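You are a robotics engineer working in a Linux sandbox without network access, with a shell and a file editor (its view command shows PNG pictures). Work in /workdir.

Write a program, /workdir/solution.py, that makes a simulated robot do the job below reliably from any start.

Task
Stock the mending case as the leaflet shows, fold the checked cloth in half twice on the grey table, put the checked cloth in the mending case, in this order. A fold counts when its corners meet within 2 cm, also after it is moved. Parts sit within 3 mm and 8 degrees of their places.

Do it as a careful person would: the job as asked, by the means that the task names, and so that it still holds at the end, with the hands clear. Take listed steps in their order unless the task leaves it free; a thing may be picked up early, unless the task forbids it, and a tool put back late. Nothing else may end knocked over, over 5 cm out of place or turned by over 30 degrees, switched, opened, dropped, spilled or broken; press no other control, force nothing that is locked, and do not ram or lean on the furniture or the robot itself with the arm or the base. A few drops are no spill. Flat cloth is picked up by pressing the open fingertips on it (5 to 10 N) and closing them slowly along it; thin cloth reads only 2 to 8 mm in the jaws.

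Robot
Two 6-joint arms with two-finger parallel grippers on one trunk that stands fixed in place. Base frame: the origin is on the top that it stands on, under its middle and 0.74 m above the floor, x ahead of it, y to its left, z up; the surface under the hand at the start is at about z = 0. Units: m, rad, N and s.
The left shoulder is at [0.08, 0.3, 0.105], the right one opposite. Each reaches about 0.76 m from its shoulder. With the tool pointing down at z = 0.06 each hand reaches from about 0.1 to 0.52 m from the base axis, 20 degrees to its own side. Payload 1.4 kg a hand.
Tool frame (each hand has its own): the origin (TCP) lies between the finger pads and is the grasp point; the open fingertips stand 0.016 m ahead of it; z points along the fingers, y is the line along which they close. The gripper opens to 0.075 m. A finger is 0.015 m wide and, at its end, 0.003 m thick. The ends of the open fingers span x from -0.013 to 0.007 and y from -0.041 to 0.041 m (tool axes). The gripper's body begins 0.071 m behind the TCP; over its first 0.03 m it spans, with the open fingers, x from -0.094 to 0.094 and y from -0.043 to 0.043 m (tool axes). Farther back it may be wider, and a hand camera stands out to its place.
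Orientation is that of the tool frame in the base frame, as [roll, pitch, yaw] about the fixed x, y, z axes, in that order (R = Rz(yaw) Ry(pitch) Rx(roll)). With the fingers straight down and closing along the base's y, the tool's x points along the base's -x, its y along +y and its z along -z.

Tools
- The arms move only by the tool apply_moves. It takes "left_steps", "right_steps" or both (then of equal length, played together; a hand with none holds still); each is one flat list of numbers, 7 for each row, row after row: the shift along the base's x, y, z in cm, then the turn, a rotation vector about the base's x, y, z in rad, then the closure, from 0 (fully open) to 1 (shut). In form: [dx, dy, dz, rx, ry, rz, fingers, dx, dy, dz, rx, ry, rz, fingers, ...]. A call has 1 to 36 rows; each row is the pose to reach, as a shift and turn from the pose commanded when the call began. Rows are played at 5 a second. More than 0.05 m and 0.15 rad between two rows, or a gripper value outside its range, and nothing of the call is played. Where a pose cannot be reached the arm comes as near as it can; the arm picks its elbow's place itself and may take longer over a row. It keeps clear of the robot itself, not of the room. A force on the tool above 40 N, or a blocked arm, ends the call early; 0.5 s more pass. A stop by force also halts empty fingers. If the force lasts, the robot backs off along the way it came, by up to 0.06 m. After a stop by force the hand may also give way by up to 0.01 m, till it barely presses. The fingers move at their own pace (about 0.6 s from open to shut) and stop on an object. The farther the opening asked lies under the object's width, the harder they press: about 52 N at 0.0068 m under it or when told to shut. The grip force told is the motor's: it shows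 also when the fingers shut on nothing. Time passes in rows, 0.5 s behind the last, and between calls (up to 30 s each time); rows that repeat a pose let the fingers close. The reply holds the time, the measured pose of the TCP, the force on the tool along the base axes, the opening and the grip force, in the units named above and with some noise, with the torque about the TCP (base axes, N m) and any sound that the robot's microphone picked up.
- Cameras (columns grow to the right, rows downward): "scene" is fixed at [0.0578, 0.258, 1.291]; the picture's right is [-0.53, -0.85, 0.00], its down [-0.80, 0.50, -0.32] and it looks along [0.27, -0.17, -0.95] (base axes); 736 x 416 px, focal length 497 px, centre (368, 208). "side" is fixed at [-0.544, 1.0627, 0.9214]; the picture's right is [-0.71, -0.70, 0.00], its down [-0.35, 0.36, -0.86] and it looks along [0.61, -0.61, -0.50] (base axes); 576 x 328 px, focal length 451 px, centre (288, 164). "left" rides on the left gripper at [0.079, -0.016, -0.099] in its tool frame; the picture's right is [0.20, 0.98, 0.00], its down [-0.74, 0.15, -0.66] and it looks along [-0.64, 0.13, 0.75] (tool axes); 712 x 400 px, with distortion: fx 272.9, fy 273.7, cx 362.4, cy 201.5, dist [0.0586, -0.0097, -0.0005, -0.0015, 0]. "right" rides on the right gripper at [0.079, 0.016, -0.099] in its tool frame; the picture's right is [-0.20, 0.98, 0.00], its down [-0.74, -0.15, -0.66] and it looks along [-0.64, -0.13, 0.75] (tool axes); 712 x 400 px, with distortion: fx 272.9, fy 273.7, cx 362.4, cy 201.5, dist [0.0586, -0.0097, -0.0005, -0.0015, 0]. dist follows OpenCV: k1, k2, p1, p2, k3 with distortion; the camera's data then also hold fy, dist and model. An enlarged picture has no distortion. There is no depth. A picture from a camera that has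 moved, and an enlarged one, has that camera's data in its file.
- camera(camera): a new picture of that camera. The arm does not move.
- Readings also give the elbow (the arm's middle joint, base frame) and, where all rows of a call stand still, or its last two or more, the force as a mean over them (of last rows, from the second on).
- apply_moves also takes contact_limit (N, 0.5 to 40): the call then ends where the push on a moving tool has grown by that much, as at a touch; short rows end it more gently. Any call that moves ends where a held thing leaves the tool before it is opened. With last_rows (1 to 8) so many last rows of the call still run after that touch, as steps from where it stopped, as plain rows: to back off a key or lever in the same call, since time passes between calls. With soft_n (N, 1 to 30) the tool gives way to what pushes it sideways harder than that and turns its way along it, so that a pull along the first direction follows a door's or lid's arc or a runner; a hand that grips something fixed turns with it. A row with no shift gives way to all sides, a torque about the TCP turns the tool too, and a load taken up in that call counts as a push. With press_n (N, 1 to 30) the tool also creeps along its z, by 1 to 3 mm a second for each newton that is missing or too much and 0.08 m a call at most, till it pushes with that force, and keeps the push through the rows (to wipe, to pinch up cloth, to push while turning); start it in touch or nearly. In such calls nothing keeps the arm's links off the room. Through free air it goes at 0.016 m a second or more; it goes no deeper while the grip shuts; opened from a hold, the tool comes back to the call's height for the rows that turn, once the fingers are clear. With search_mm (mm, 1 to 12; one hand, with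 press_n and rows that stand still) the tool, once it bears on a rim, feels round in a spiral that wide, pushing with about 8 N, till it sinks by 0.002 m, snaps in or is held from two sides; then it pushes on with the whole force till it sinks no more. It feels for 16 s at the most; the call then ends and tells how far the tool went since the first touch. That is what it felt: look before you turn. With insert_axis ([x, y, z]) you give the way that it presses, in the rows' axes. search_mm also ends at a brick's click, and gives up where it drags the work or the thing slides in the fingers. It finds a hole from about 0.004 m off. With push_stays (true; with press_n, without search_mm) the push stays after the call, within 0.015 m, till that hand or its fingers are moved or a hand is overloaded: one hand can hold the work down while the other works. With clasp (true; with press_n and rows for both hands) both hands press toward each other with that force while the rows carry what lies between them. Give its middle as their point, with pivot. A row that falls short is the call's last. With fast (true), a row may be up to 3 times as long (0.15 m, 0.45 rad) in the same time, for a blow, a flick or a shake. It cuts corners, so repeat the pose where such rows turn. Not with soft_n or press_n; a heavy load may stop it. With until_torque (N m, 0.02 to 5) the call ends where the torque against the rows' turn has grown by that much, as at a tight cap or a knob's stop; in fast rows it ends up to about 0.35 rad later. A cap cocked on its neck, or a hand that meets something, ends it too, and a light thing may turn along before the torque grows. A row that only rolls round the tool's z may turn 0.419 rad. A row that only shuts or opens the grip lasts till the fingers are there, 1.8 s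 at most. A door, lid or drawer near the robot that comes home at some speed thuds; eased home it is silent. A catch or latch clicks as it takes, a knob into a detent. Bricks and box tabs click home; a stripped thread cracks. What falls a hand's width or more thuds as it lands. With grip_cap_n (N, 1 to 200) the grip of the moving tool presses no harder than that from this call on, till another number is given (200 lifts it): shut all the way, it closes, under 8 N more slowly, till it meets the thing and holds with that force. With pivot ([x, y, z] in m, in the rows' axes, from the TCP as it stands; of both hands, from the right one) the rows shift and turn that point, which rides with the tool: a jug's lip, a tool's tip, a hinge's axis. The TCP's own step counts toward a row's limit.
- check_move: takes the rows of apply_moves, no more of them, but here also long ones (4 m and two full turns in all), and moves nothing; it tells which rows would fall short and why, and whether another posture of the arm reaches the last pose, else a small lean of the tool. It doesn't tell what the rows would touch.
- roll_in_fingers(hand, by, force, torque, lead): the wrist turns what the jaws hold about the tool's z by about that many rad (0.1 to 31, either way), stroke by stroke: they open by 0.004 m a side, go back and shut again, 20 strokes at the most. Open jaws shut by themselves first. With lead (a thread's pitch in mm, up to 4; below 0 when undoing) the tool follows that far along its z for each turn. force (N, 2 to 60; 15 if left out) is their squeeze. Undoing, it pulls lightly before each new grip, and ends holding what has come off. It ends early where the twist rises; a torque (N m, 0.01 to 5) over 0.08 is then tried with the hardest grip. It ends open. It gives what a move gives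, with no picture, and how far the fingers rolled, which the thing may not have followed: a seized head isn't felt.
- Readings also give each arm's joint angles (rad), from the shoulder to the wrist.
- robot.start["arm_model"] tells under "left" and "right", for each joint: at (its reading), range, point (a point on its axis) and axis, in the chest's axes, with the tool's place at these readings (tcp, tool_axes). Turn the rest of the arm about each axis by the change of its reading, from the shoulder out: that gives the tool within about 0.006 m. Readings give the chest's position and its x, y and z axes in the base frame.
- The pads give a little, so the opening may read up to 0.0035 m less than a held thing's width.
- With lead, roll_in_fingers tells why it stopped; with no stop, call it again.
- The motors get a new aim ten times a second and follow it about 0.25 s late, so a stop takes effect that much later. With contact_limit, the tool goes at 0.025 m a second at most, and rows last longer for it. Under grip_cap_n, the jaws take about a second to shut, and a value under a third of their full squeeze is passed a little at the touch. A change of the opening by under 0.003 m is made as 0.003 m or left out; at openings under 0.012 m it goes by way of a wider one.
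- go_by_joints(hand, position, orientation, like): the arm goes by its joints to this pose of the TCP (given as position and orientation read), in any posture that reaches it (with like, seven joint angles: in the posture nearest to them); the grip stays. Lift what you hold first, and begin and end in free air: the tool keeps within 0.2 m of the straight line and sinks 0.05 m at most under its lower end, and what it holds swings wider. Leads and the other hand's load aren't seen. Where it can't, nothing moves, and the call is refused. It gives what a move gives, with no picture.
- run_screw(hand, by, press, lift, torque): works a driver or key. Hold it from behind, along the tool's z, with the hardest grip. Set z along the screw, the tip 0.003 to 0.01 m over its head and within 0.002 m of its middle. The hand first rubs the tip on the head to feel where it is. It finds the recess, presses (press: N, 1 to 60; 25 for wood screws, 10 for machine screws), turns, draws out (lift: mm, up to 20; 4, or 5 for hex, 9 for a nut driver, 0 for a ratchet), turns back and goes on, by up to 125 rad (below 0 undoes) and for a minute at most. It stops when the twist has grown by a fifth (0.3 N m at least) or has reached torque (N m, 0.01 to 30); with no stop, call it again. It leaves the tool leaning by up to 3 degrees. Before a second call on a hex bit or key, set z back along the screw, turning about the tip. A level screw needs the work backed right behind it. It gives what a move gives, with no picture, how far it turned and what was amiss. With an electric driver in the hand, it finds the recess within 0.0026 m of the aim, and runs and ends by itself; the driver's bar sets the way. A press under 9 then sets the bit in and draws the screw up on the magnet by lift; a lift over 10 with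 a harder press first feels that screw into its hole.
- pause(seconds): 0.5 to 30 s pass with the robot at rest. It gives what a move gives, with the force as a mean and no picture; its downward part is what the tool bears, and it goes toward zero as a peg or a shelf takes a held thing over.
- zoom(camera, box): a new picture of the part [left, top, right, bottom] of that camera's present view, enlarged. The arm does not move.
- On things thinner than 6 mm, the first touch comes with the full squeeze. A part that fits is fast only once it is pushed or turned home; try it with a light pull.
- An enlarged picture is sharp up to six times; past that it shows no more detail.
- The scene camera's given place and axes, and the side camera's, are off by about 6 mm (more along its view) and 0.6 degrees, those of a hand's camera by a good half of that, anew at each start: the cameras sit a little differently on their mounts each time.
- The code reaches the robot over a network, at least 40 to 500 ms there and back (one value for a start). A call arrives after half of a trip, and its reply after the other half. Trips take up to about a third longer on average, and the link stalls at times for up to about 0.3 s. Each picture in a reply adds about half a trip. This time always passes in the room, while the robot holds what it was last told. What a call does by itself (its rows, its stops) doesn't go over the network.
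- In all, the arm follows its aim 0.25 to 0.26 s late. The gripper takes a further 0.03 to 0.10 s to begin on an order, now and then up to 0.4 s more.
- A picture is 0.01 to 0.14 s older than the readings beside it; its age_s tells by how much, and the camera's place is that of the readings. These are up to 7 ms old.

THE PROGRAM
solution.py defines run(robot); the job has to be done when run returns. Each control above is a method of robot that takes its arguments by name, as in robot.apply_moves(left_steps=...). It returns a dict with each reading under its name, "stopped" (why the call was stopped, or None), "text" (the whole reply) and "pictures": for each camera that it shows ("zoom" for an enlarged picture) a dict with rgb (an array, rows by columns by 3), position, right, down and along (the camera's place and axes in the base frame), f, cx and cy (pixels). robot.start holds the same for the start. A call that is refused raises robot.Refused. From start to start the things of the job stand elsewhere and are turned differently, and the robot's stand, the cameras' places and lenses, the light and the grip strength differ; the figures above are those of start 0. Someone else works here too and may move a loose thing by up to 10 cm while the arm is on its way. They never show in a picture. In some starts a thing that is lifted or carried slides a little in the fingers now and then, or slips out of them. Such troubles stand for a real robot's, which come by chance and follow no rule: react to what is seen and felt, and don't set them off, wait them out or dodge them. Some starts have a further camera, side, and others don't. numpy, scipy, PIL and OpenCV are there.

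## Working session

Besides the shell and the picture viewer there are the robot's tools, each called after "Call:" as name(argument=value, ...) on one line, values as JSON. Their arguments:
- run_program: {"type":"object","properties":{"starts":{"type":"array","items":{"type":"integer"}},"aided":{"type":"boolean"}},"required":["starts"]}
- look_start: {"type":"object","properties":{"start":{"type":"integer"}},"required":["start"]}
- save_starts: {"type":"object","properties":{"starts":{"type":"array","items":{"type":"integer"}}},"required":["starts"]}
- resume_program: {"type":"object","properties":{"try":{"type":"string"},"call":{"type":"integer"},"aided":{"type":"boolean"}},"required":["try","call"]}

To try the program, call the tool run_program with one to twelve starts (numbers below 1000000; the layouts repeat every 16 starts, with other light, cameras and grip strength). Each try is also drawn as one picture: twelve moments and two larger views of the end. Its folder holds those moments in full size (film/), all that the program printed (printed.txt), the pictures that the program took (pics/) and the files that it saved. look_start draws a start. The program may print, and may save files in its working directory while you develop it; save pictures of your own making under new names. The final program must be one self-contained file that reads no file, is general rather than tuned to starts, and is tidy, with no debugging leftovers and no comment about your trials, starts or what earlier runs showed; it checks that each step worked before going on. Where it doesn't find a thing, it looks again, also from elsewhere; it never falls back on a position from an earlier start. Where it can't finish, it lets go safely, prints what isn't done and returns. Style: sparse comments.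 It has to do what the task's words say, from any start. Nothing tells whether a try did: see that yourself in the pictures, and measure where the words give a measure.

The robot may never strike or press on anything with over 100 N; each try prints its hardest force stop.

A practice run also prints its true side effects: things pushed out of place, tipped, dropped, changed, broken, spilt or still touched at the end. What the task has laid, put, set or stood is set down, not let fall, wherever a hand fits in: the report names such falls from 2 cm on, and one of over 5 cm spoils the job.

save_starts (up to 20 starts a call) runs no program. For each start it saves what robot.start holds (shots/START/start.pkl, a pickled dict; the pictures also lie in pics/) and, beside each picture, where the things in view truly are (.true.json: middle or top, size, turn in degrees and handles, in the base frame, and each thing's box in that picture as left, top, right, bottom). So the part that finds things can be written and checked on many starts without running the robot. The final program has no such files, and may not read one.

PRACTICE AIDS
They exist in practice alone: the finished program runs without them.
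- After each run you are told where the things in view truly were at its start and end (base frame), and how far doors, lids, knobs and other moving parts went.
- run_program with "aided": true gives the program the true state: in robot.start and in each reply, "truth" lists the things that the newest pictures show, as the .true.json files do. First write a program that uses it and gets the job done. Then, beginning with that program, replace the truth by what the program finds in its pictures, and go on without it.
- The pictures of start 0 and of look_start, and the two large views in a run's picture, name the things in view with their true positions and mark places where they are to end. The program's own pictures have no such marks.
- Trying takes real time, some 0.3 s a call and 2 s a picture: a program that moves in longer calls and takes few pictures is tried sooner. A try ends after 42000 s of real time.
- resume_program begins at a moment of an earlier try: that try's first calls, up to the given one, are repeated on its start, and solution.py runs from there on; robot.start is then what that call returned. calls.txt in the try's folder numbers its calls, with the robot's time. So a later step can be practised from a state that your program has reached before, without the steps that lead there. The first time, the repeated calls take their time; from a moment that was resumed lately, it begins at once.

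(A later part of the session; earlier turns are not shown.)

Call:
run_program(starts=[401,403,404,408,409,410,400,405,406,412,414,415], aided=true)

```text
start 401: the program ran to its end; ended at 231 s after 153 calls; force stops 0; side effects: none; picture: runs/209_start401/film.png
truly, at the start (base frame, m): cotton spool middle [0.13, -0.549, 0.017], turned 121.0 degrees; cotton spool middle [0.202, -0.575, 0.017], turned -163.0 degrees; cotton spool middle [0.37, -0.457, 0.017], turned -91.0 degrees; cotton spool middle [0.022, -0.419, 0.017], turned 75.0 degrees; cotton spool middle [0.473, -0.537, 0.017], turned 107.0 degrees; pin pot middle [0.28, -0.479, 0.013], turned 41.0 degrees; thimble middle [0.557, -0.437, 0.011], turned 62.0 degrees; needle tube middle [0.431, -0.588, 0.031], turned 64.0 degrees; tape measure middle [0.617, -0.387, 0.008], turned 70.0 degrees; checked cloth middle [0.334, 0.078, 0.001], its own corners [[0.124, 0.201, 0.002], [0.21, -0.121, 0.001], [0.533, -0.041, 0.001], [0.446, 0.281, 0.001]], 100% lying open; grey table top [0.298, -0.07, 0.0], turned -90.0 degrees; mending case top [0.391, -0.292, 0.005], turned -90.0 degrees; mending case middle [0.348, -0.292, 0.017], turned -90.0 degrees; mending kit leaflet middle [0.614, 0.014, 0.143], turned -91.0 degrees
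truly, at the end (base frame, m): cotton spool middle [0.13, -0.549, 0.017], turned 121.0 degrees; cotton spool middle [0.202, -0.575, 0.017], turned -163.0 degrees; cotton spool middle [0.37, -0.457, 0.017], turned -91.0 degrees; cotton spool middle [0.022, -0.419, 0.017], turned 75.0 degrees; cotton spool middle [0.473, -0.537, 0.017], turned 107.0 degrees; pin pot middle [0.28, -0.479, 0.013], turned 41.0 degrees; thimble middle [0.557, -0.437, 0.011], turned 62.0 degrees; needle tube middle [0.431, -0.588, 0.031], turned 64.0 degrees; tape measure middle [0.617, -0.387, 0.008], turned 70.0 degrees; checked cloth middle [0.367, 0.133, 0.009], its own corners [[0.498, 0.156, 0.001], [0.397, 0.101, 0.001], [0.434, 0.035, 0.001], [0.436, 0.024, 0.001]], 34% lying open; grey table top [0.298, -0.07, 0.0], turned -90.0 degrees; mending case top [0.391, -0.292, 0.005], turned -90.0 degrees; mending case middle [0.348, -0.292, 0.017], turned -90.0 degrees; mending kit leaflet middle [0.614, 0.014, 0.143], turned -91.0 degrees

start 403: the program ran to its end; ended at 215 s after 132 calls; force stops 0; side effects: pressing cloth is still touched; picture: runs/209_start403/film.png
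truly, at the start (base frame, m): cotton spool middle [0.429, -0.584, 0.017], turned 102.0 degrees; cotton spool middle [0.557, -0.492, 0.017], turned -61.0 degrees; cotton spool middle [0.473, -0.566, 0.017], turned -85.0 degrees; cotton spool middle [-0.007, -0.446, 0.017], turned 120.0 degrees; cotton spool middle [0.31, -0.71, 0.017], turned 102.0 degrees; pin pot middle [0.603, -0.441, 0.013], turned -161.0 degrees; thimble middle [0.214, -0.69, 0.011], turned 23.0 degrees; needle tube middle [0.584, -0.56, 0.031], turned -131.0 degrees; tape measure middle [0.243, -0.606, 0.008], turned 13.0 degrees; checked cloth middle [0.323, -0.017, 0.001], its own corners [[0.105, 0.092, 0.002], [0.213, -0.224, 0.001], [0.529, -0.122, 0.001], [0.421, 0.194, 0.001]], 100% lying open; grey table top [0.298, -0.17, 0.0], turned -90.0 degrees; mending case top [0.391, -0.392, 0.005], turned -90.0 degrees; mending kit leaflet middle [0.614, 0.011, 0.143], turned -91.0 degrees; mending case middle [0.348, -0.392, 0.017], turned -90.0 degrees
truly, at the end (base frame, m): cotton spool middle [0.429, -0.584, 0.017], turned 102.0 degrees; cotton spool middle [0.557, -0.492, 0.017], turned -61.0 degrees; cotton spool middle [0.473, -0.566, 0.017], turned -85.0 degrees; cotton spool middle [-0.007, -0.446, 0.017], turned 120.0 degrees; cotton spool middle [0.31, -0.71, 0.017], turned 102.0 degrees; pin pot middle [0.603, -0.441, 0.013], turned -161.0 degrees; thimble middle [0.214, -0.69, 0.011], turned 23.0 degrees; needle tube middle [0.584, -0.56, 0.031], turned -131.0 degrees; tape measure middle [0.243, -0.606, 0.008], turned 13.0 degrees; checked cloth middle [0.297, 0.019, 0.004], its own corners [[0.472, -0.044, 0.001], [0.144, -0.062, 0.001], [0.152, -0.078, 0.001], [0.45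, -0.065, 0.001]], 53% lying open; grey table top [0.298, -0.17, 0.0], turned -90.0 degrees; mending case top [0.391, -0.392, 0.005], turned -90.0 degrees; mending kit leaflet middle [0.614, 0.011, 0.143], turned -91.0 degrees; mending case middle [0.348, -0.392, 0.017], turned -90.0 degrees

start 404: the program ran to its end; ended at 268 s after 149 calls; force stops 0; side effects: none; picture: runs/209_start404/film.png
truly, at the start (base frame, m): cotton spool middle [0.238, -0.55, 0.017], turned -22.0 degrees; cotton spool middle [0.297, -0.564, 0.017], turned -26.0 degrees; cotton spool middle [0.179, -0.671, 0.017], turned -90.0 degrees; cotton spool middle [0.074, -0.525, 0.017], turned -172.0 degrees; cotton spool middle [0.421, -0.557, 0.017], turned 168.0 degrees; pin pot middle [0.36, -0.617, 0.013], turned -133.0 degrees; thimble middle [0.366, -0.712, 0.011], turned -142.0 degrees; needle tube middle [0.007, -0.447, 0.031], turned -57.0 degrees; tape measure middle [0.113, -0.59, 0.008], turned 7.0 degrees; checked cloth middle [0.284, -0.082, 0.001], its own corners [[0.092, 0.068, 0.002], [0.136, -0.263, 0.001], [0.466, -0.226, 0.001], [0.423, 0.105, 0.001]], 100% lying open; grey table top [0.298, -0.17, 0.0], turned -90.0 degrees; mending case top [0.391, -0.392, 0.005], turned -90.0 degrees; mending case middle [0.348, -0.392, 0.017], turned -90.0 degrees; mending kit leaflet middle [0.611, -0.083, 0.143], turned -89.0 degrees
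truly, at the end (base frame, m): cotton spool middle [0.238, -0.55, 0.017], turned -22.0 degrees; cotton spool middle [0.297, -0.564, 0.017], turned -26.0 degrees; cotton spool middle [0.179, -0.671, 0.017], turned -90.0 degrees; cotton spool middle [0.074, -0.525, 0.017], turned -172.0 degrees; cotton spool middle [0.421, -0.557, 0.017], turned 168.0 degrees; pin pot middle [0.36, -0.617, 0.013], turned -133.0 degrees; thimble middle [0.366, -0.712, 0.011], turned -142.0 degrees; needle tube middle [0.007, -0.447, 0.031], turned -57.0 degrees; tape measure middle [0.113, -0.59, 0.008], turned 7.0 degrees; checked cloth middle [0.362, 0.081, 0.011], its own corners [[0.481, 0.147, 0.001], [0.361, 0.11, 0.001], [0.431, -0.029, 0.001], [0.438, -0.029, 0.002]], 34% lying open; grey table top [0.298, -0.17, 0.0], turned -90.0 degrees; mending case top [0.391, -0.392, 0.005], turned -90.0 degrees; mending case middle [0.348, -0.392, 0.017], turned -90.0 degrees

start 408: the program ran to its end; ended at 372 s after 197 calls; force stops 0; side effects: none; picture: runs/209_start408/film.png
truly, at the start (base frame, m): cotton spool middle [0.224, -0.436, 0.017], turned 161.0 degrees; cotton spool middle [0.141, -0.548, 0.017], turned 29.0 degrees; cotton spool middle [0.245, -0.538, 0.017], turned 99.0 degrees; cotton spool middle [0.599, -0.375, 0.017], turned 159.0 degrees; cotton spool middle [0.349, -0.529, 0.017], turned -36.0 degrees; pin pot middle [0.399, -0.422, 0.013], turned 82.0 degrees; thimble middle [0.494, -0.403, 0.011], turned -43.0 degrees; needle tube middle [0.197, -0.478, 0.031], turned 24.0 degrees; tape measure middle [0.031, -0.447, 0.008], turned 172.0 degrees; checked cloth middle [0.335, 0.129, 0.001], its own corners [[0.145,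 0.28, 0.002], [0.186, -0.051, 0.001], [0.516, -0.016, 0.001], [0.475, 0.315, 0.001]], 100% lying open; grey table top [0.298, -0.02, 0.0], turned -90.0 degrees; mending case top [0.391, -0.242, 0.005], turned -90.0 degrees; mending kit leaflet middle [0.611, 0.156, 0.143], turned -86.0 degrees; mending case middle [0.348, -0.242, 0.017], turned -90.0 degrees
truly, at the end (base frame, m): cotton spool middle [0.224, -0.436, 0.017], turned 161.0 degrees; cotton spool middle [0.245, -0.538, 0.017], turned 99.0 degrees; cotton spool middle [0.599, -0.375, 0.017], turned 159.0 degrees; cotton spool middle [0.349, -0.529, 0.017], turned -36.0 degrees; pin pot middle [0.399, -0.422, 0.013], turned 82.0 degrees; thimble middle [0.494, -0.403, 0.011], turned -43.0 degrees; needle tube middle [0.197, -0.478, 0.031], turned 24.0 degrees; tape measure middle [0.031, -0.447, 0.008], turned 172.0 degrees; checked cloth middle [0.371, 0.137, 0.011], its own corners [[0.477, 0.154, 0.001], [0.339, 0.186, 0.001], [0.441, 0.038, 0.001], [0.446, 0.026, 0.001]], 33% lying open; grey table top [0.298, -0.02, 0.0], turned -90.0 degrees; mending case top [0.391, -0.242, 0.005], turned -90.0 degrees; mending case middle [0.348, -0.242, 0.017], turned -90.0 degrees; mending kit leaflet middle [0.611, 0.156, 0.143], turned -86.0 degrees

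start 409: the program ran to its end; ended at 252 s after 159 calls; force stops 0; side effects: none; picture: runs/209_start409/film.png
truly, at the start (base frame, m): cotton spool middle [0.367, -0.557, 0.017], turned -92.0 degrees; cotton spool middle [0.422, -0.606, 0.017], turned 103.0 degrees; cotton spool middle [0.454, -0.67, 0.017], turned 170.0 degrees; cotton spool middle [0.14, -0.508, 0.017], turned 2.0 degrees; cotton spool middle [0.188, -0.489, 0.017], turned 12.0 degrees; pin pot middle [0.661, -0.443, 0.013], turned 84.0 degrees; thimble middle [0.395, -0.515, 0.011], turned 91.0 degrees; needle tube middle [0.45, -0.559, 0.031], turned -173.0 degrees; tape measure middle [0.298, -0.525, 0.008], turned -175.0 degrees; checked cloth middle [0.336, 0.042, 0.001], its own corners [[0.105, 0.118, 0.002], [0.256, -0.179, 0.001], [0.555, -0.034, 0.001], [0.404, 0.264, 0.001]], 100% lying open; grey table top [0.348, -0.12, 0.0], turned -90.0 degrees; mending case top [0.441, -0.342, 0.005], turned -90.0 degrees; mending kit leaflet middle [0.66, 0.069, 0.143], turned -92.0 degrees; mending case middle [0.398, -0.342, 0.017], turned -90.0 degrees
truly, at the end (base frame, m): cotton spool middle [0.367, -0.557, 0.017], turned -92.0 degrees; cotton spool middle [0.422, -0.606, 0.017], turned 103.0 degrees; cotton spool middle [0.454, -0.67, 0.017], turned 170.0 degrees; cotton spool middle [0.14, -0.508, 0.017], turned 2.0 degrees; cotton spool middle [0.188, -0.489, 0.017], turned 12.0 degrees; pin pot middle [0.661, -0.443, 0.013], turned 84.0 degrees; thimble middle [0.395, -0.515, 0.011], turned 91.0 degrees; needle tube middle [0.45, -0.559, 0.031], turned -173.0 degrees; tape measure middle [0.298, -0.525, 0.008], turned -175.0 degrees; checked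 cloth middle [0.359, 0.125, 0.011], its own corners [[0.457, 0.163, 0.001], [0.374, 0.124, 0.002], [0.436, 0.026, 0.001], [0.44, 0.016, 0.001]], 34% lying open; grey table top [0.348, -0.12, 0.0], turned -90.0 degrees; mending case top [0.441, -0.342, 0.005], turned -90.0 degrees; mending case middle [0.398, -0.342, 0.017], turned -90.0 degrees

start 410: the program ran to its end; ended at 248 s after 166 calls; force stops 0; side effects: none; picture: runs/209_start410/film.png
truly, at the start (base frame, m): cotton spool middle [0.123, -0.439, 0.017], turned -124.0 degrees; cotton spool middle [0.41, -0.429, 0.017], turned -116.0 degrees; cotton spool middle [0.235, -0.405, 0.017], turned 1.0 degrees; cotton spool middle [0.623, -0.323, 0.017], turned -165.0 degrees; cotton spool middle [0.309, -0.442, 0.017], turned -82.0 degrees; pin pot middle [0.337, -0.519, 0.013], turned -90.0 degrees; thimble middle [0.503, -0.441, 0.011], turned 87.0 degrees; needle tube middle [0.338, -0.589, 0.031], turned 54.0 degrees; tape measure middle [0.554, -0.508, 0.008], turned -115.0 degrees; checked cloth middle [0.332, 0.099, 0.001], its own corners [[0.164, 0.275, 0.002], [0.159, -0.059, 0.001], [0.492, -0.07, 0.001], [0.496, 0.264, 0.001]], 100% lying open; grey table top [0.348, -0.02, 0.0], turned -90.0 degrees; mending case top [0.441, -0.242, 0.005], turned -90.0 degrees; mending kit leaflet middle [0.666, 0.09, 0.143], turned -88.0 degrees; mending case middle [0.398, -0.242, 0.017], turned -90.0 degrees
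truly, at the end (base frame, m): cotton spool middle [0.123, -0.439, 0.017], turned -124.0 degrees; cotton spool middle [0.41, -0.429, 0.017], turned -116.0 degrees; cotton spool middle [0.235, -0.405, 0.017], turned 1.0 degrees; cotton spool middle [0.623, -0.323, 0.017], turned -165.0 degrees; cotton spool middle [0.309, -0.442, 0.017], turned -82.0 degrees; pin pot middle [0.337, -0.519, 0.013], turned -90.0 degrees; thimble middle [0.503, -0.441, 0.011], turned 87.0 degrees; needle tube middle [0.338, -0.589, 0.031], turned 54.0 degrees; tape measure middle [0.554, -0.508, 0.008], turned -115.0 degrees; checked cloth middle [0.333, 0.13, 0.008], its own corners [[0.442, 0.06, 0.001], [0.397, 0.069, 0.001], [0.396, 0.061, 0.001], [0.427, 0.058, 0.003]], 28% lying open; grey table top [0.348, -0.02, 0.0], turned -90.0 degrees; mending case top [0.441, -0.242, 0.005], turned -90.0 degrees

start 400: the program ran to its end; ended at 295 s after 159 calls; force stops 0; side effects: none; picture: runs/209_start400/film.png
truly, at the start (base frame, m): cotton spool middle [0.608, -0.289, 0.017], turned -85.0 degrees; cotton spool middle [0.57, -0.341, 0.017], turned -99.0 degrees; cotton spool middle [0.171, -0.197, 0.017], turned 55.0 degrees; cotton spool middle [0.337, -0.315, 0.017], turned 88.0 degrees; cotton spool middle [0.617, -0.213, 0.017], turned -111.0 degrees; pin pot middle [0.293, -0.381, 0.013], turned 149.0 degrees; thimble middle [0.333, -0.47, 0.011], turned -112.0 degrees; needle tube middle [0.398, -0.299, 0.031], turned 33.0 degrees; tape measure middle [0.475, -0.467, 0.008], turned -158.0 degrees; checked cloth middle [0.386, 0.232, 0.001], its own corners [[0.227, 0.417, 0.002], [0.205, 0.084, 0.001], [0.536, 0.055, 0.001], [0.559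, 0.388, 0.001]], 100% lying open; grey table top [0.348, 0.08, 0.0], turned -90.0 degrees; mending case top [0.441, -0.142, 0.005], turned -90.0 degrees; mending case middle [0.398, -0.142, 0.017], turned -90.0 degrees; mending kit leaflet middle [0.647, 0.203, 0.143], turned -90.0 degrees
truly, at the end (base frame, m): cotton spool middle [0.608, -0.289, 0.017], turned -85.0 degrees; cotton spool middle [0.57, -0.341, 0.017], turned -99.0 degrees; cotton spool middle [0.171, -0.197, 0.017], turned 55.0 degrees; cotton spool middle [0.337, -0.315, 0.017], turned 88.0 degrees; cotton spool middle [0.617, -0.213, 0.017], turned -111.0 degrees; pin pot middle [0.293, -0.381, 0.013], turned 149.0 degrees; thimble middle [0.333, -0.47, 0.011], turned -112.0 degrees; needle tube middle [0.398, -0.299, 0.031], turned 33.0 degrees; tape measure middle [0.475, -0.467, 0.008], turned -158.0 degrees; checked cloth middle [0.366, 0.161, 0.013], its own corners [[0.516, 0.192, 0.001], [0.317, 0.078, 0.002], [0.429, 0.122, 0.016], [0.432, 0.08, 0.001]], 30% lying open; grey table top [0.348, 0.08, 0.0], turned -90.0 degrees; mending case top [0.441, -0.142, 0.005], turned -90.0 degrees; mending case middle [0.398, -0.142, 0.017], turned -90.0 degrees; mending kit leaflet middle [0.647, 0.203, 0.143], turned -90.0 degrees

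start 405: the program ran to its end; ended at 314 s after 191 calls; force stops 0; side effects: none; picture: runs/209_start405/film.png
truly, at the start (base frame, m): cotton spool middle [0.391, -0.34, 0.017], turned 119.0 degrees; cotton spool middle [0.42, -0.41, 0.017], turned 96.0 degrees; cotton spool middle [0.271, -0.38, 0.017], turned 52.0 degrees; cotton spool middle [0.318, -0.478, 0.017], turned -21.0 degrees; cotton spool middle [0.153, -0.262, 0.017], turned 86.0 degrees; pin pot middle [0.335, -0.321, 0.013], turned 126.0 degrees; thimble middle [0.583, -0.333, 0.011], turned 71.0 degrees; needle tube middle [0.445, -0.316, 0.031], turned 153.0 degrees; tape measure middle [0.223, -0.44, 0.008], turned 131.0 degrees; checked cloth middle [0.365, 0.21, 0.001], its own corners [[0.146, 0.317, 0.002], [0.257, 0.003, 0.001], [0.572, 0.107, 0.001], [0.461, 0.422, 0.001]], 100% lying open; mending case top [0.441, -0.142, 0.005], turned -90.0 degrees; mending case middle [0.398, -0.142, 0.017], turned -90.0 degrees; mending kit leaflet middle [0.662, 0.301, 0.143], turned -94.0 degrees
truly, at the end (base frame, m): cotton spool middle [0.391, -0.34, 0.017], turned 119.0 degrees; cotton spool middle [0.42, -0.41, 0.017], turned 96.0 degrees; cotton spool middle [0.271, -0.38, 0.017], turned 52.0 degrees; cotton spool middle [0.318, -0.478, 0.017], turned -21.0 degrees; cotton spool middle [0.153, -0.262, 0.017], turned 86.0 degrees; pin pot middle [0.335, -0.321, 0.013], turned 126.0 degrees; thimble middle [0.583, -0.333, 0.011], turned 71.0 degrees; needle tube middle [0.445, -0.316, 0.031], turned 153.0 degrees; tape measure middle [0.223, -0.44, 0.008], turned 131.0 degrees; checked cloth middle [0.369, 0.155, 0.011], its own corners [[0.409,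 0.117, 0.001], [0.349, 0.057, 0.002], [0.442, 0.104, 0.011], [0.444, 0.094, 0.009]], 27% lying open; grey table top [0.348, 0.08, 0.0], turned -90.0 degrees; mending case top [0.441, -0.142, 0.005], turned -90.0 degrees; mending case middle [0.398, -0.142, 0.017], turned -90.0 degrees; mending kit leaflet middle [0.662, 0.301, 0.143], turned -94.0 degrees

start 406: the program ran to its end; ended at 293 s after 158 calls; force stops 0; side effects: none; picture: runs/209_start406/film.png
truly, at the start (base frame, m): cotton spool middle [0.381, -0.362, 0.017], turned -148.0 degrees; cotton spool middle [0.199, -0.219, 0.017], turned 176.0 degrees; cotton spool middle [0.358, -0.48, 0.017], turned -150.0 degrees; cotton spool middle [0.137, -0.377, 0.017], turned 28.0 degrees; cotton spool middle [0.444, -0.449, 0.017], turned 179.0 degrees; pin pot middle [0.237, -0.303, 0.013], turned 19.0 degrees; thimble middle [0.129, -0.243, 0.011], turned -41.0 degrees; needle tube middle [0.496, -0.3, 0.031], turned -67.0 degrees; tape measure middle [0.555, -0.318, 0.008], turned -37.0 degrees; checked cloth middle [0.4, 0.235, 0.001], its own corners [[0.222, 0.401, 0.002], [0.237, 0.067, 0.001], [0.569, 0.076, 0.001], [0.554, 0.409, 0.001]], 100% lying open; grey table top [0.348, 0.08, 0.0], turned -90.0 degrees; mending case top [0.441, -0.142, 0.005], turned -90.0 degrees; mending case middle [0.398, -0.142, 0.017], turned -90.0 degrees; mending kit leaflet middle [0.666, 0.253, 0.143], turned -89.0 degrees
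truly, at the end (base frame, m): cotton spool middle [0.381, -0.362, 0.017], turned -148.0 degrees; cotton spool middle [0.199, -0.219, 0.017], turned 176.0 degrees; cotton spool middle [0.358, -0.48, 0.017], turned -150.0 degrees; cotton spool middle [0.137, -0.377, 0.017], turned 28.0 degrees; cotton spool middle [0.444, -0.449, 0.017], turned 179.0 degrees; pin pot middle [0.237, -0.303, 0.013], turned 19.0 degrees; thimble middle [0.129, -0.243, 0.011], turned -41.0 degrees; needle tube middle [0.496, -0.3, 0.031], turned -67.0 degrees; tape measure middle [0.555, -0.318, 0.008], turned -37.0 degrees; checked cloth middle [0.341, 0.167, 0.009], its own corners [[0.464, 0.15, 0.001], [0.435, 0.131, 0.001], [0.431, 0.117, 0.001], [0.446, 0.132, 0.002]], 28% lying open; grey table top [0.348, 0.08, 0.0], turned -90.0 degrees; mending case top [0.441, -0.142, 0.005], turned -90.0 degrees; mending case middle [0.398, -0.142, 0.017], turned -90.0 degrees

start 412: the program ran to its end; ended at 305 s after 163 calls; force stops 0; side effects: none; picture: runs/209_start412/film.png
truly, at the start (base frame, m): cotton spool middle [0.262, -0.296, 0.017], turned -46.0 degrees; cotton spool middle [0.373, -0.397, 0.017], turned -142.0 degrees; cotton spool middle [0.131, -0.433, 0.017], turned -128.0 degrees; cotton spool middle [0.579, -0.356, 0.017], turned -25.0 degrees; cotton spool middle [0.436, -0.303, 0.017], turned 135.0 degrees; pin pot middle [0.485, -0.388, 0.013], turned 57.0 degrees; thimble middle [0.306, -0.489, 0.011], turned -143.0 degrees; needle tube middle [0.636, -0.378, 0.031], turned 104.0 degrees; tape measure middle [0.141, -0.214, 0.008], turned 153.0 degrees; checked cloth middle [0.353, 0.18, 0.001], its own corners [[0.157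, 0.325, 0.002], [0.21, -0.005, 0.001], [0.539, 0.041, 0.001], [0.487, 0.37, 0.001]], 100% lying open; grey table top [0.348, 0.08, 0.0], turned -90.0 degrees; mending case top [0.441, -0.142, 0.005], turned -90.0 degrees; mending case middle [0.398, -0.142, 0.017], turned -90.0 degrees; mending kit leaflet middle [0.664, 0.196, 0.143], turned -93.0 degrees
truly, at the end (base frame, m): cotton spool middle [0.262, -0.296, 0.017], turned -46.0 degrees; cotton spool middle [0.373, -0.397, 0.017], turned -142.0 degrees; cotton spool middle [0.131, -0.433, 0.017], turned -128.0 degrees; cotton spool middle [0.579, -0.356, 0.017], turned -25.0 degrees; cotton spool middle [0.436, -0.303, 0.017], turned 135.0 degrees; pin pot middle [0.485, -0.388, 0.013], turned 57.0 degrees; needle tube middle [0.636, -0.378, 0.031], turned 104.0 degrees; tape measure middle [0.141, -0.214, 0.008], turned 153.0 degrees; checked cloth middle [0.376, 0.158, 0.011], its own corners [[0.446, 0.081, 0.001], [0.314, 0.102, 0.001], [0.443, 0.102, 0.022], [0.447, 0.094, 0.021]], 27% lying open; grey table top [0.348, 0.08, 0.0], turned -90.0 degrees; mending case top [0.441, -0.142, 0.005], turned -90.0 degrees; mending case middle [0.398, -0.142, 0.017], turned -90.0 degrees; mending kit leaflet middle [0.664, 0.196, 0.143], turned -93.0 degrees

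start 414: the program ran to its end; ended at 278 s after 165 calls; force stops 0; side effects: none; picture: runs/209_start414/film.png
truly, at the start (base frame, m): cotton spool middle [0.465, -0.314, 0.017], turned 29.0 degrees; cotton spool middle [0.592, -0.308, 0.017], turned -33.0 degrees; cotton spool middle [0.27, -0.454, 0.017], turned 60.0 degrees; cotton spool middle [0.146, -0.342, 0.017], turned 137.0 degrees; cotton spool middle [0.273, -0.372, 0.017], turned 65.0 degrees; pin pot middle [0.342, -0.43, 0.013], turned 57.0 degrees; thimble middle [0.162, -0.124, 0.011], turned 9.0 degrees; needle tube middle [0.473, -0.396, 0.031], turned -18.0 degrees; tape measure middle [0.331, -0.327, 0.008], turned -177.0 degrees; checked cloth middle [0.369, 0.211, 0.001], its own corners [[0.194, 0.38, 0.002], [0.203, 0.046, 0.001], [0.536, 0.049, 0.001], [0.526, 0.383, 0.001]], 100% lying open; grey table top [0.348, 0.08, 0.0], turned -90.0 degrees; mending case top [0.441, -0.142, 0.005], turned -90.0 degrees; mending case middle [0.398, -0.142, 0.017], turned -90.0 degrees; mending kit leaflet middle [0.674, 0.284, 0.143], turned -91.0 degrees
truly, at the end (base frame, m): cotton spool middle [0.465, -0.314, 0.017], turned 29.0 degrees; cotton spool middle [0.592, -0.308, 0.017], turned -33.0 degrees; cotton spool middle [0.27, -0.454, 0.017], turned 60.0 degrees; cotton spool middle [0.146, -0.342, 0.017], turned 137.0 degrees; cotton spool middle [0.273, -0.372, 0.017], turned 65.0 degrees; pin pot middle [0.342, -0.43, 0.013], turned 57.0 degrees; thimble middle [0.162, -0.124, 0.011], turned 9.0 degrees; tape measure middle [0.331, -0.327, 0.008], turned -177.0 degrees; checked cloth middle [0.347, 0.158, 0.008], its own corners [[0.468, 0.113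, 0.007], [0.424, 0.109, 0.002], [0.416, 0.092, 0.001], [0.435, 0.087, 0.015]], 29% lying open; grey table top [0.348, 0.08, 0.0], turned -90.0 degrees; mending case top [0.441, -0.142, 0.005], turned -90.0 degrees; mending case middle [0.398, -0.142, 0.017], turned -90.0 degrees

start 415: the program ran to its end; ended at 368 s after 191 calls; force stops 0; side effects: none; picture: runs/209_start415/film.png
truly, at the start (base frame, m): cotton spool middle [0.34, -0.462, 0.017], turned 42.0 degrees; cotton spool middle [0.438, -0.356, 0.017], turned 110.0 degrees; cotton spool middle [0.577, -0.315, 0.017], turned -36.0 degrees; cotton spool middle [0.215, -0.371, 0.017], turned 172.0 degrees; cotton spool middle [0.581, -0.475, 0.017], turned 101.0 degrees; pin pot middle [0.191, -0.281, 0.013], turned -2.0 degrees; thimble middle [0.186, -0.18, 0.011], turned -105.0 degrees; tape measure middle [0.149, -0.461, 0.008], turned -81.0 degrees; checked cloth middle [0.335, 0.195, 0.001], its own corners [[0.136, 0.335, 0.002], [0.197, 0.007, 0.001], [0.525, 0.061, 0.001], [0.464, 0.389, 0.001]], 100% lying open; grey table top [0.348, 0.08, 0.0], turned -90.0 degrees; mending case top [0.441, -0.142, 0.005], turned -90.0 degrees; mending case middle [0.398, -0.142, 0.017], turned -90.0 degrees; mending kit leaflet middle [0.659, 0.2, 0.143], turned -88.0 degrees
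truly, at the end (base frame, m): cotton spool middle [0.34, -0.462, 0.017], turned 42.0 degrees; cotton spool middle [0.438, -0.356, 0.017], turned 110.0 degrees; cotton spool middle [0.577, -0.315, 0.017], turned -36.0 degrees; cotton spool middle [0.215, -0.371, 0.017], turned 172.0 degrees; cotton spool middle [0.581, -0.475, 0.017], turned 101.0 degrees; pin pot middle [0.191, -0.281, 0.013], turned -2.0 degrees; thimble middle [0.186, -0.18, 0.011], turned -105.0 degrees; needle tube middle [0.269, -0.467, 0.031], turned -115.0 degrees; tape measure middle [0.149, -0.461, 0.008], turned -81.0 degrees; checked cloth middle [0.343, 0.151, 0.008], its own corners [[0.456, 0.107, 0.001], [0.446, 0.113, 0.001], [0.429, 0.104, 0.001], [0.439, 0.122, 0.005]], 27% lying open; grey table top [0.348, 0.08, 0.0], turned -90.0 degrees; mending case top [0.441, -0.142, 0.005], turned -90.0 degrees; mending case middle [0.398, -0.142, 0.017], turned -90.0 degrees; mending kit leaflet middle [0.659, 0.2, 0.143], turned -88.0 degrees
```

```bash
cd /workdir; cat > t222.py <<'E'
import sys,os,re,numpy as np
def P(s): return np.array([[float(x) for x in w.split(',')] for w in s.replace('|','').split()])
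f=lambda v:','.join('%.0f'%x for x in v)
for r in sorted(os.listdir('runs')):
    if not re.match(sys.argv[1],r): continue
    t=open(f'runs/{r}/log.txt').read(); print(r[9:],re.search('VAR (.*)',t)[1].replace("'",''),*re.findall('CRASH.*|TROUBLE.*',t))
    for u in t.split('STATE fold1'):
        if 'now shut' not in u: continue
        p,s=(P(re.findall(f'now {k} (.*)',u)[-1]) for k in('pressed','shut')); d=lambda C,i,j:np.linalg.norm(C[i]-C[j])
        pairs=((0,3),(1,2)) if d(p,0,3)>200 else ((0,1),(3,2))
        o=['  line',*['%.0f'%float(x) for x in re.findall(r'NOTE line \w (\S+)',u)],'gather',*['%.0f'%(d(p,*q)-d(s,*q)) for q in pairs],'gap',*['/'.join('%.1f'%float(x) for x in g.split()) for g in re.findall('GAP (.*)',u)[:2]]]
        if 'now hanging' in u: h=P(re.findall('now hanging (.*)',u)[-1]); o+=['hang',*[f(x) for x in h[:4]-h[:4].mean(0)*[1,1,0]]]
        m=re.findall(r'cloth sheet.*? \| (.*)',u[u.index('now shut'):]); print(*o,'=>',m[0] if m else '')
E
python3 t222.py 209
```

```text
400 ({}, B, {})
  line 0 0 gather 37 35 gap 2.5/2.8 2.5/2.5 hang -15,170,19 4,-163,24 4,-169,31 7,163,27 => 03:-4,-5 z1,3 12:2,-5 z1,3 | max 6 0.015 0.54
  line 2 gather 9 29 gap 1.7 1.7 hang 76,50,1 -124,-58,2 18,4,15 30,4,12 => 516,192,1 317,78,2 429,122,16 432,80,1 | max 115 0.035 0.3
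401 ({}, A, {})
  line -1 0 gather 36 36 gap 2.3/2.7 2.3/2.5 hang -14,170,19 3,-164,21 6,-170,29 4,164,27 => 03:-4,-6 z1,3 12:0,-6 z1,2 | max 7 0.015 0.53
  line 6 0 gather 12 30 gap 2.2/2.5 2.2/2.3 hang 35,54,1 -72,32,1 10,-36,21 27,-50,28 => 498,156,1 397,101,1 434,35,1 436,24,1 | max 115 0.03 0.34
403 ({}, A, {FORCE: 15}) CRASH Stopped('stopped in row 14 (left hand): the held thing left the tool; the commanded pose is now the measured one') [('run', 2878), ('make', 2845), ('take_up', 2840), ('go', 2092), ('carry', 1349), ('play', 1340)]
  line -2 1 gather 38 32 gap 2.5/2.7 2.5/2.5 hang -21,169,19 10,-163,19 13,-169,26 -2,163,28 => 03:-4,-5 z1,3 12:1,-5 z1,3 | max 6 0.015 0.53
  line 2 -1 gather 8 26 gap 2.9/3.4 => 
404 ({TILT: 0.9}, A, {OPENING: 0.044})
  line -1 -1 gather 39 32 gap 2.4/2.7 2.4/2.4 hang -11,168,21 3,-164,20 4,-168,25 4,164,31 => 03:-5,-5 z1,3 12:1,-4 z1,3 | max 7 0.015 0.53
  line 2 -2 gather 14 31 gap 2.0/2.7 2.0/2.7 hang 28,55,1 -86,74,1 28,-69,25 30,-60,28 => 481,147,1 361,110,1 431,-29,1 438,-29,2 | max 7 0.045 0.34
405 ({TILT: 0.3}, B, {FORCE: 15})
  line -1 0 gather 35 33 gap 2.6/2.8 2.4/2.4 hang -18,168,19 8,-163,25 8,-169,32 4,164,27 => 03:-3,-5 z1,3 12:2,-5 z1,3 | max 6 0.014 0.53
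  line 1 gather 8 27 gap 2.8 2.2 hang -25,6,1 -82,-54,2 53,25,17 55,23,15 => @411,93 3:35,-23,8 2:33,-13,10 1:-60,-60,1 | max 104 0.039 0.27
406 ({TILT: 0.3}, B, {OPENING: 0.044})
  line -0 1 gather 34 35 gap 2.0/2.0 2.0/2.0 hang -11,169,17 -1,-164,26 4,-169,33 8,164,27 => 03:-5,-6 z1,3 12:-1,-5 z1,2 | max 8 0.015 0.52
  line 1 gather 17 28 gap 2.5 2.5 hang 36,10,2 -44,-6,13 -35,-12,17 43,7,24 => @444,132 3:-18,-18,1 2:-33,-33,0 1:-29,-19,0 | max 46 0.042 0.28
408 ({FORCE: 6}, A, {FORCE: 5})
  line 0 1 gather 34 34 gap 2.4/1.9 2.4/1.9 hang -13,170,23 2,-164,22 6,-170,31 6,164,31 => 03:-3,-7 z1,3 12:-2,-6 z1,2 | max 7 0.015 0.53
  line 5 1 gather 10 32 gap 2.2/2.4 1.9/2.4 hang 8,38,1 -100,104,1 42,-64,26 50,-79,36 => 477,154,1 339,186,1 441,38,1 446,26,1 | max 13 0.035 0.33
409 ({TILT: 0.9}, A, {OPENING: 0.044, FORCE: 15})
  line -1 -0 gather 37 37 gap 2.4/2.7 2.4/2.4 hang -31,168,23 20,-161,24 21,-168,31 -10,162,31 => 03:-4,-6 z1,3 12:2,-5 z1,3 | max 7 0.015 0.53
  line 3 -2 gather 19 30 gap 1.9/2.4 1.9/2.7 hang -2,60,1 -79,61,1 33,-56,22 47,-66,32 => 457,163,1 374,124,2 436,26,1 440,16,1 | max 115 0.043 0.34
410 ({OPENING: 0.042}, A, {OPENING: 0.066})
  line -1 -0 gather 37 35 gap 1.9/3.4 1.9/1.9 hang -4,170,19 -8,-164,21 -4,-169,29 16,162,31 => 03:-5,-5 z1,3 12:-3,-5 z1,2 | max 7 0.014 0.53
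  line 5 -0 gather 51 64 gap 4.6/9.0 3.6/4.0 hang -4,0,24 -3,4,38 -15,-2,44 23,-3,47 => @416,62 3:-15,-2,2 2:-46,1,0 1:-45,9,0 | max 46 0.036 0.28
412 ({FORCE: 6}, B, {FORCE: 5})
  line -0 -2 gather 36 35 gap 2.4/1.9 2.4/1.9 hang -17,170,20 6,-164,25 7,-170,33 3,164,28 => 03:-3,-5 z1,3 12:1,-5 z1,3 | max 6 0.015 0.53
  line 0 gather 9 31 gap 2.4 2.4 hang -0,-25,1 -128,-12,2 56,16,21 73,20,22 => 446,81,1 314,102,1 443,102,22 447,94,21 | max 29 0.043 0.27
414 ({OPENING: 0.042}, B, {OPENING: 0.044, FORCE: 15})
  line -1 1 gather 34 36 gap 1.9/1.9 1.9/1.9 hang -11,170,17 2,-163,25 5,-170,33 5,163,27 => 03:-3,-6 z1,3 12:-2,-5 z1,2 | max 7 0.015 0.52
  line 1 gather 25 27 gap 4.6 1.9 hang -10,27,1 -12,-7,10 -4,-17,15 25,-3,18 => @436,100 3:-33,-26,8 2:-52,-21,-6 1:-44,-4,-5 | max 56 0.037 0.29
415 ({}, B, {OPENING: 0.066})
  line 0 -0 gather 31 34 gap 2.3/3.2 2.3/2.1 hang -22,169,19 8,-163,24 8,-170,33 7,163,27 => 03:-4,-6 z1,3 12:2,-5 z1,3 | max 7 0.015 0.53
  line 2 gather 35 56 gap 3.4 3.4 hang -1,-6,12 -4,-8,19 -10,-6,28 16,20,29 => @442,112 3:-17,15,4 2:-27,-3,0 1:-10,6,0 | max 27 0.029 0.27
```

```bash
cd /workdir; cat > t223.py <<'E'
"""t223.py CAM FROM TO idx,idx RUN/START...: views of one camera between two states"""
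from devlib import *
import re,os
cam,a,b,idx=sys.argv[1:5]; rows=[]
for name in sys.argv[5:]:
    name=name.replace('/','_start'); t=open(f'runs/{name}/log.txt').read()
    N=lambda k,d:int((re.findall(rf'(\d+) \d+s +STATE {k}',t) or [d])[-1])
    R=[v for v in runviews(name) if v['camera']==cam and N(a,0)<v['n']<=N(b,9999)]
    print(name,[v['who'][-1][:7] for v in R]); ims=[]; I=[int(i) for i in idx.split(',')]; W=min(1900//len(I),560)
    for i in I:
        im=cv2.imread(R[min(i,len(R)-1)]['file'])
        if cam!='scene': im=im[0:300,90:620]
        im=cv2.resize(np.clip(im*(220/np.percentile(im,98)),0,255).astype(np.uint8),(W,W*9//16),interpolation=cv2.INTER_AREA); ims.append(im)
    cv2.putText(ims[0],name,(5,14),0,.45,(0,255,255),1); rows.append(np.hstack(ims))
cv2.imwrite('v/a.png',np.vstack(rows))
E
python3 t223.py right ready2 fold2 1,2,3,4,5 209/401 209/409 209/410; cp v/a.png v/b.png; python3 t223.py left ready2 fold2 1,2,3,4,5 209/401 209/410 209/414 209/415; python3 -c "
import cv2,numpy as np
cv2.imwrite('v/a.png',np.vstack([cv2.imread('v/b.png'),cv2.imread('v/a.png')]))"
```

```text
209_start401 ['see_mid', 'see_lin', 'dev_loo', 'dev_loo', 'dev_loo', 'dev_loo', 'dev_loo', 'dev_loo', 'leave']
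209_start409 ['see_mid', 'see_lin', 'dev_loo', 'dev_loo', 'dev_loo', 'dev_loo', 'dev_loo', 'dev_loo', 'leave']
209_start410 ['see_mid', 'see_lin', 'dev_loo', 'dev_loo', 'dev_loo', 'dev_loo', 'dev_loo', 'dev_loo', 'leave']
209_start401 ['see_mid', 'see_lin', 'dev_loo', 'dev_loo', 'dev_loo', 'dev_loo', 'dev_loo', 'dev_loo', 'leave']
209_start410 ['see_mid', 'see_lin', 'dev_loo', 'dev_loo', 'dev_loo', 'dev_loo', 'dev_loo', 'dev_loo', 'leave']
209_start414 ['see_mid', 'see_lin', 'dev_loo', 'dev_loo', 'dev_loo', 'dev_loo', 'dev_loo', 'dev_loo', 'leave']
209_start415 ['see_mid', 'see_lin', 'dev_loo', 'dev_loo', 'dev_loo', 'dev_loo', 'dev_loo', 'dev_loo', 'leave', 'look_cl', 'look_cl']
```

View /workdir/v/a.png

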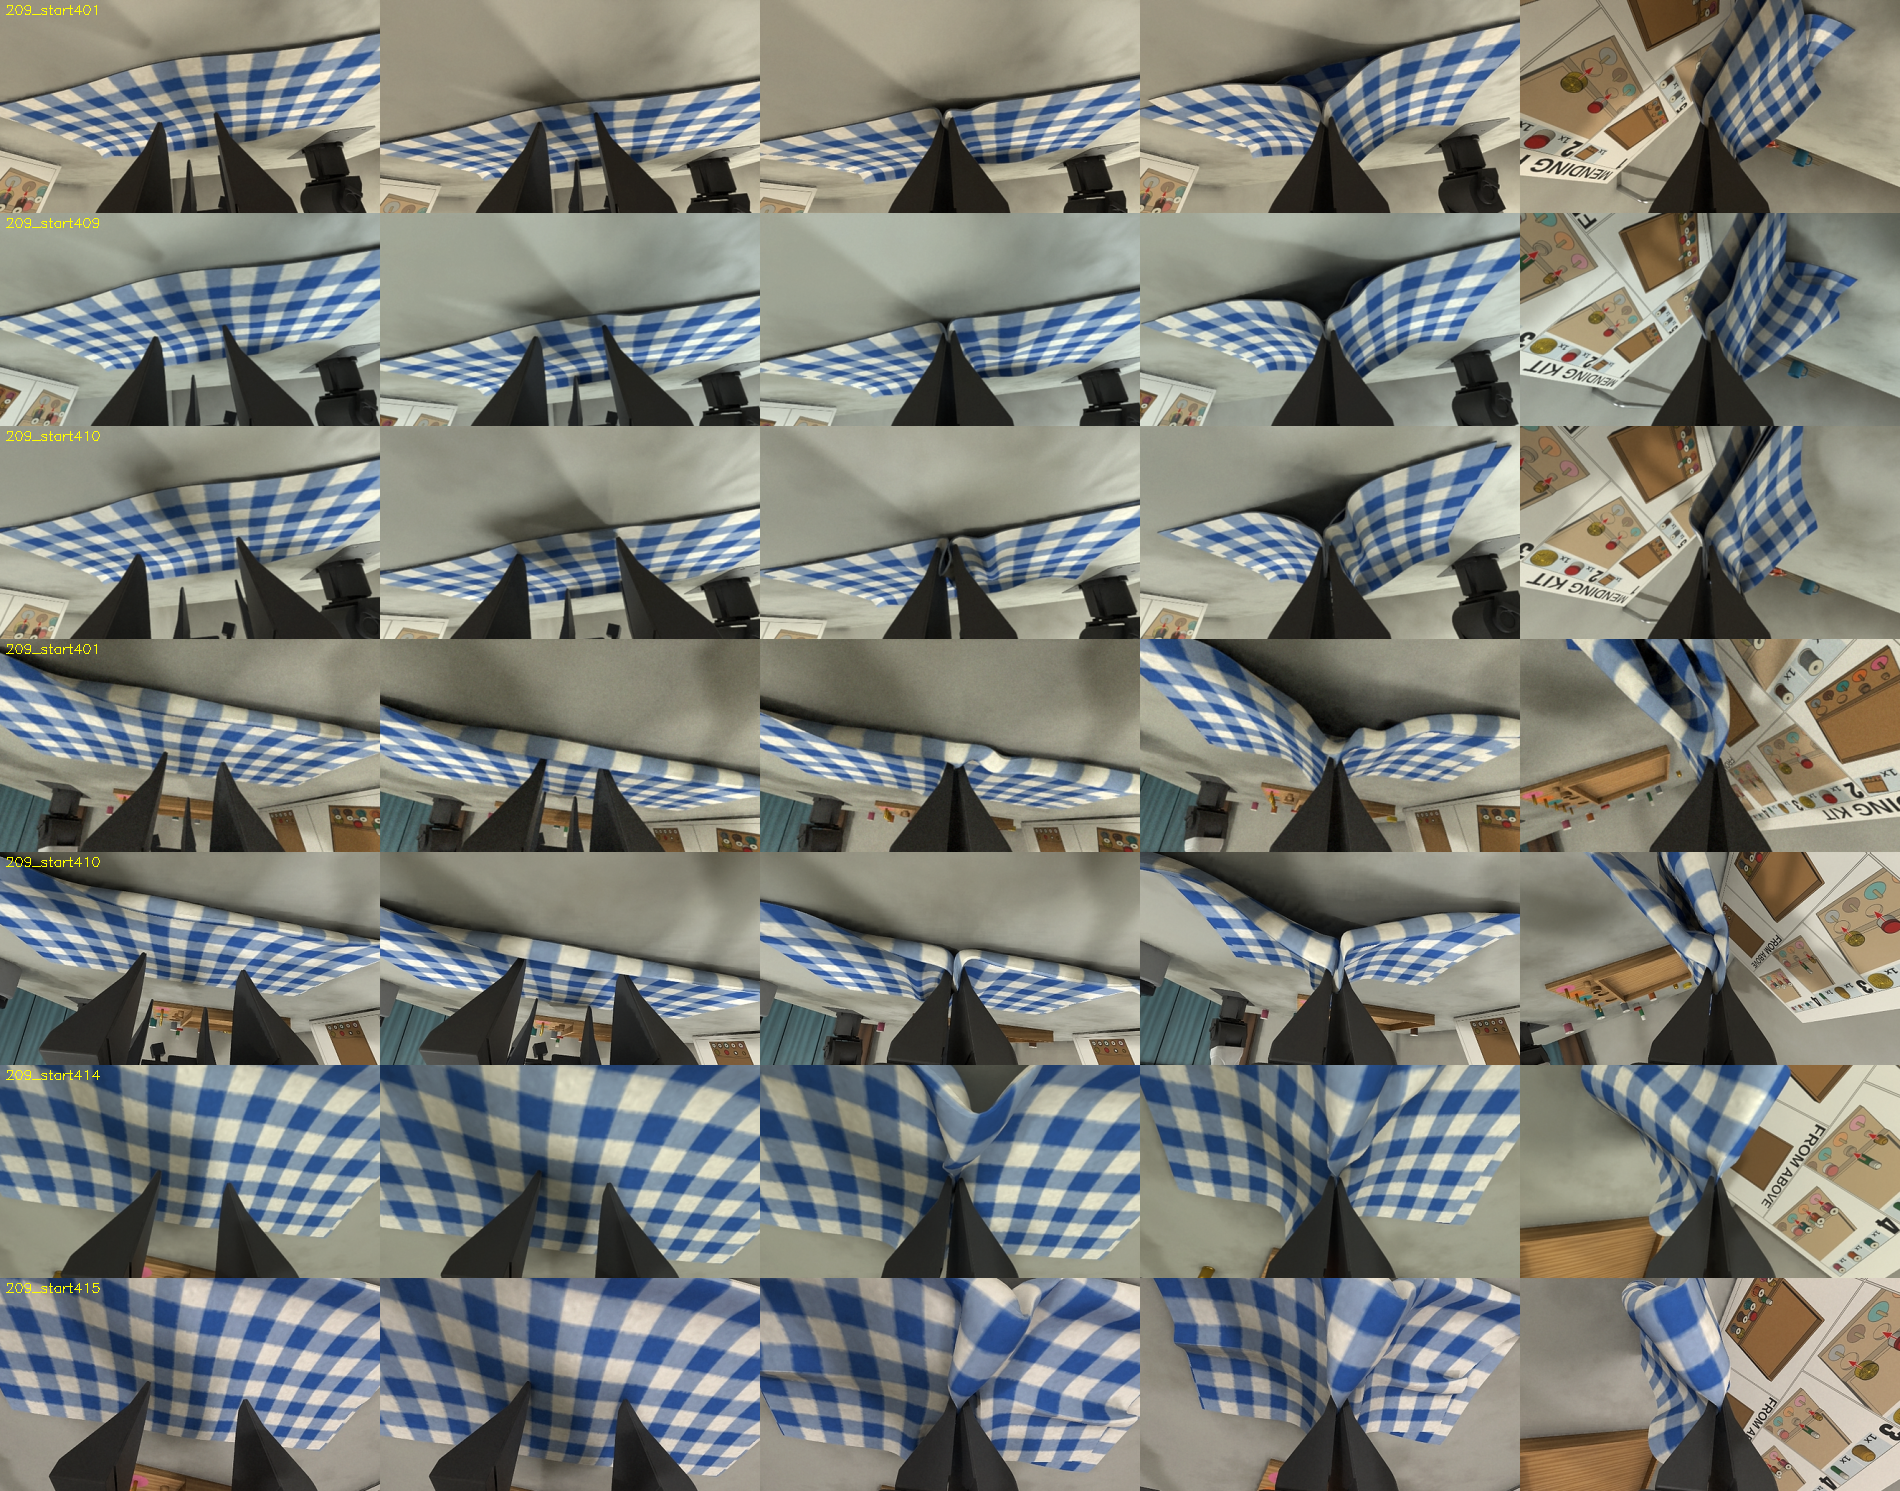

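```bash
cd /workdir && python3 - <<'E'
s=open('x/d1.py').read()
s=s[:s.index('def run(robot)')]
s=s.replace("dev_now(rig, 'hanging'); self.whole(end)","dev_now(rig, 'hanging')")
s+='''def run(robot):
  try:
    n,rig=ready(robot); V=VAR[n]; dev('VAR',V)
    T.update(now=1,room=1,look=0); virtual_parts(rig); f=Folder(rig)
    f.survey(); f.sheet = f.sheet.facing(X); f.arrange(f.beside + [.3, .16, 0], 0, .03)
    f.sheet=Drape(rig,f.sheet,-X,rig.arms,TILT=.4).make(f.beside+[.28,.17,0]); f.survey(); save_state(f,rig,'fold1')
    [setattr(SecondFold,k,v) for k,v in V.items() if k.isupper()]; T.update(look=1)
    f.fold(SecondFold); save_state(f,rig,'fold2'); dev('END')
  except Exception as e: dev('CRASH',repr(e),[(x.name,x.lineno) for x in traceback.extract_tb(e.__traceback__)])
'''
open('x/d2.py','w').write(s)
E
cat > x/var.py <<'E'
VAR={n:dict(DEPTHS=(.024,d),INSETS=(.028,i)) for n,d,i in [(401,.022,.03),(400,.022,.02),(403,.025,.03),(405,.025,.02),(404,.029,.03),(406,.029,.02),(408,.029,.025),(412,.033,.03),(409,.033,.02),(414,.033,.025),(410,.037,.03),(415,.037,.02)]}
E
python3 bx.py x/var.py x/d2.py && python3 -u mock.py 400 403 2>&1 | cut -c1-150
```

```text
2872 lines
== 400
18 32s  slide [0.3    0.1657 0.    ] -0.2 left right [0.34 0.34 0.29 0.29] [0.34 0.1  0.25 0.05] expect sheet [307. 170.] 0.02 [340. 340.] 0.93
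61 133s  slide [0.2404 0.135  0.    ] -1.3708 left right [0.36 0.3  0.41 0.19] [0.37 0.06 0.18 0.14] expect sheet [298. 166.] -1.29 [166. 333.] 1.00
76 164s  slide [0.2404 0.135  0.    ] -0.0653 left right [0.41 0.2  0.36 0.16] [0.18 0.13 0.12 0.11] expect sheet [249. 139.] -1.34 [166. 333.] 1.00
91 197s  TIGHT r ['fold', 'make', 'take_up', 'pinch'] -7 [ 0.42 -0.06  0.02] own 192 range 0.29
92 199s  TIGHT r ['fold', 'make', 'take_up', 'pinch'] -6 [ 0.41 -0.03  0.03] own 190 range 0.29
93 200s  TIGHT r ['make', 'take_up', 'pinch', 'squeeze'] -6 [ 0.41 -0.03  0.03] own 188 range 0.28
94 204s  TIGHT r ['make', 'take_up', 'pinch', 'carry'] -3 [ 0.4  -0.04  0.03] own 188 range 0.29
95 206s  TIGHT r ['take_up', 'missed', 'go', 'carry'] 10 [ 0.4  -0.06  0.04] own 193 range 0.32
124 281s  END
== 403
17 29s  slide [0.3    0.0252 0.    ] -0.2 left right [0.31 0.09 0.32 0.14] [ 0.31 -0.15  0.28 -0.09] expect sheet [300.  18.] 0.02 [340. 340.] 0.93
60 135s  slide [0.28   0.0052 0.    ] -1.5958 left right [0.36 0.16 0.4  0.01] [ 0.37 -0.08  0.16  0.01] expect sheet [284.   4.] -1.51 [166. 333.] 1.
109 252s  END
```

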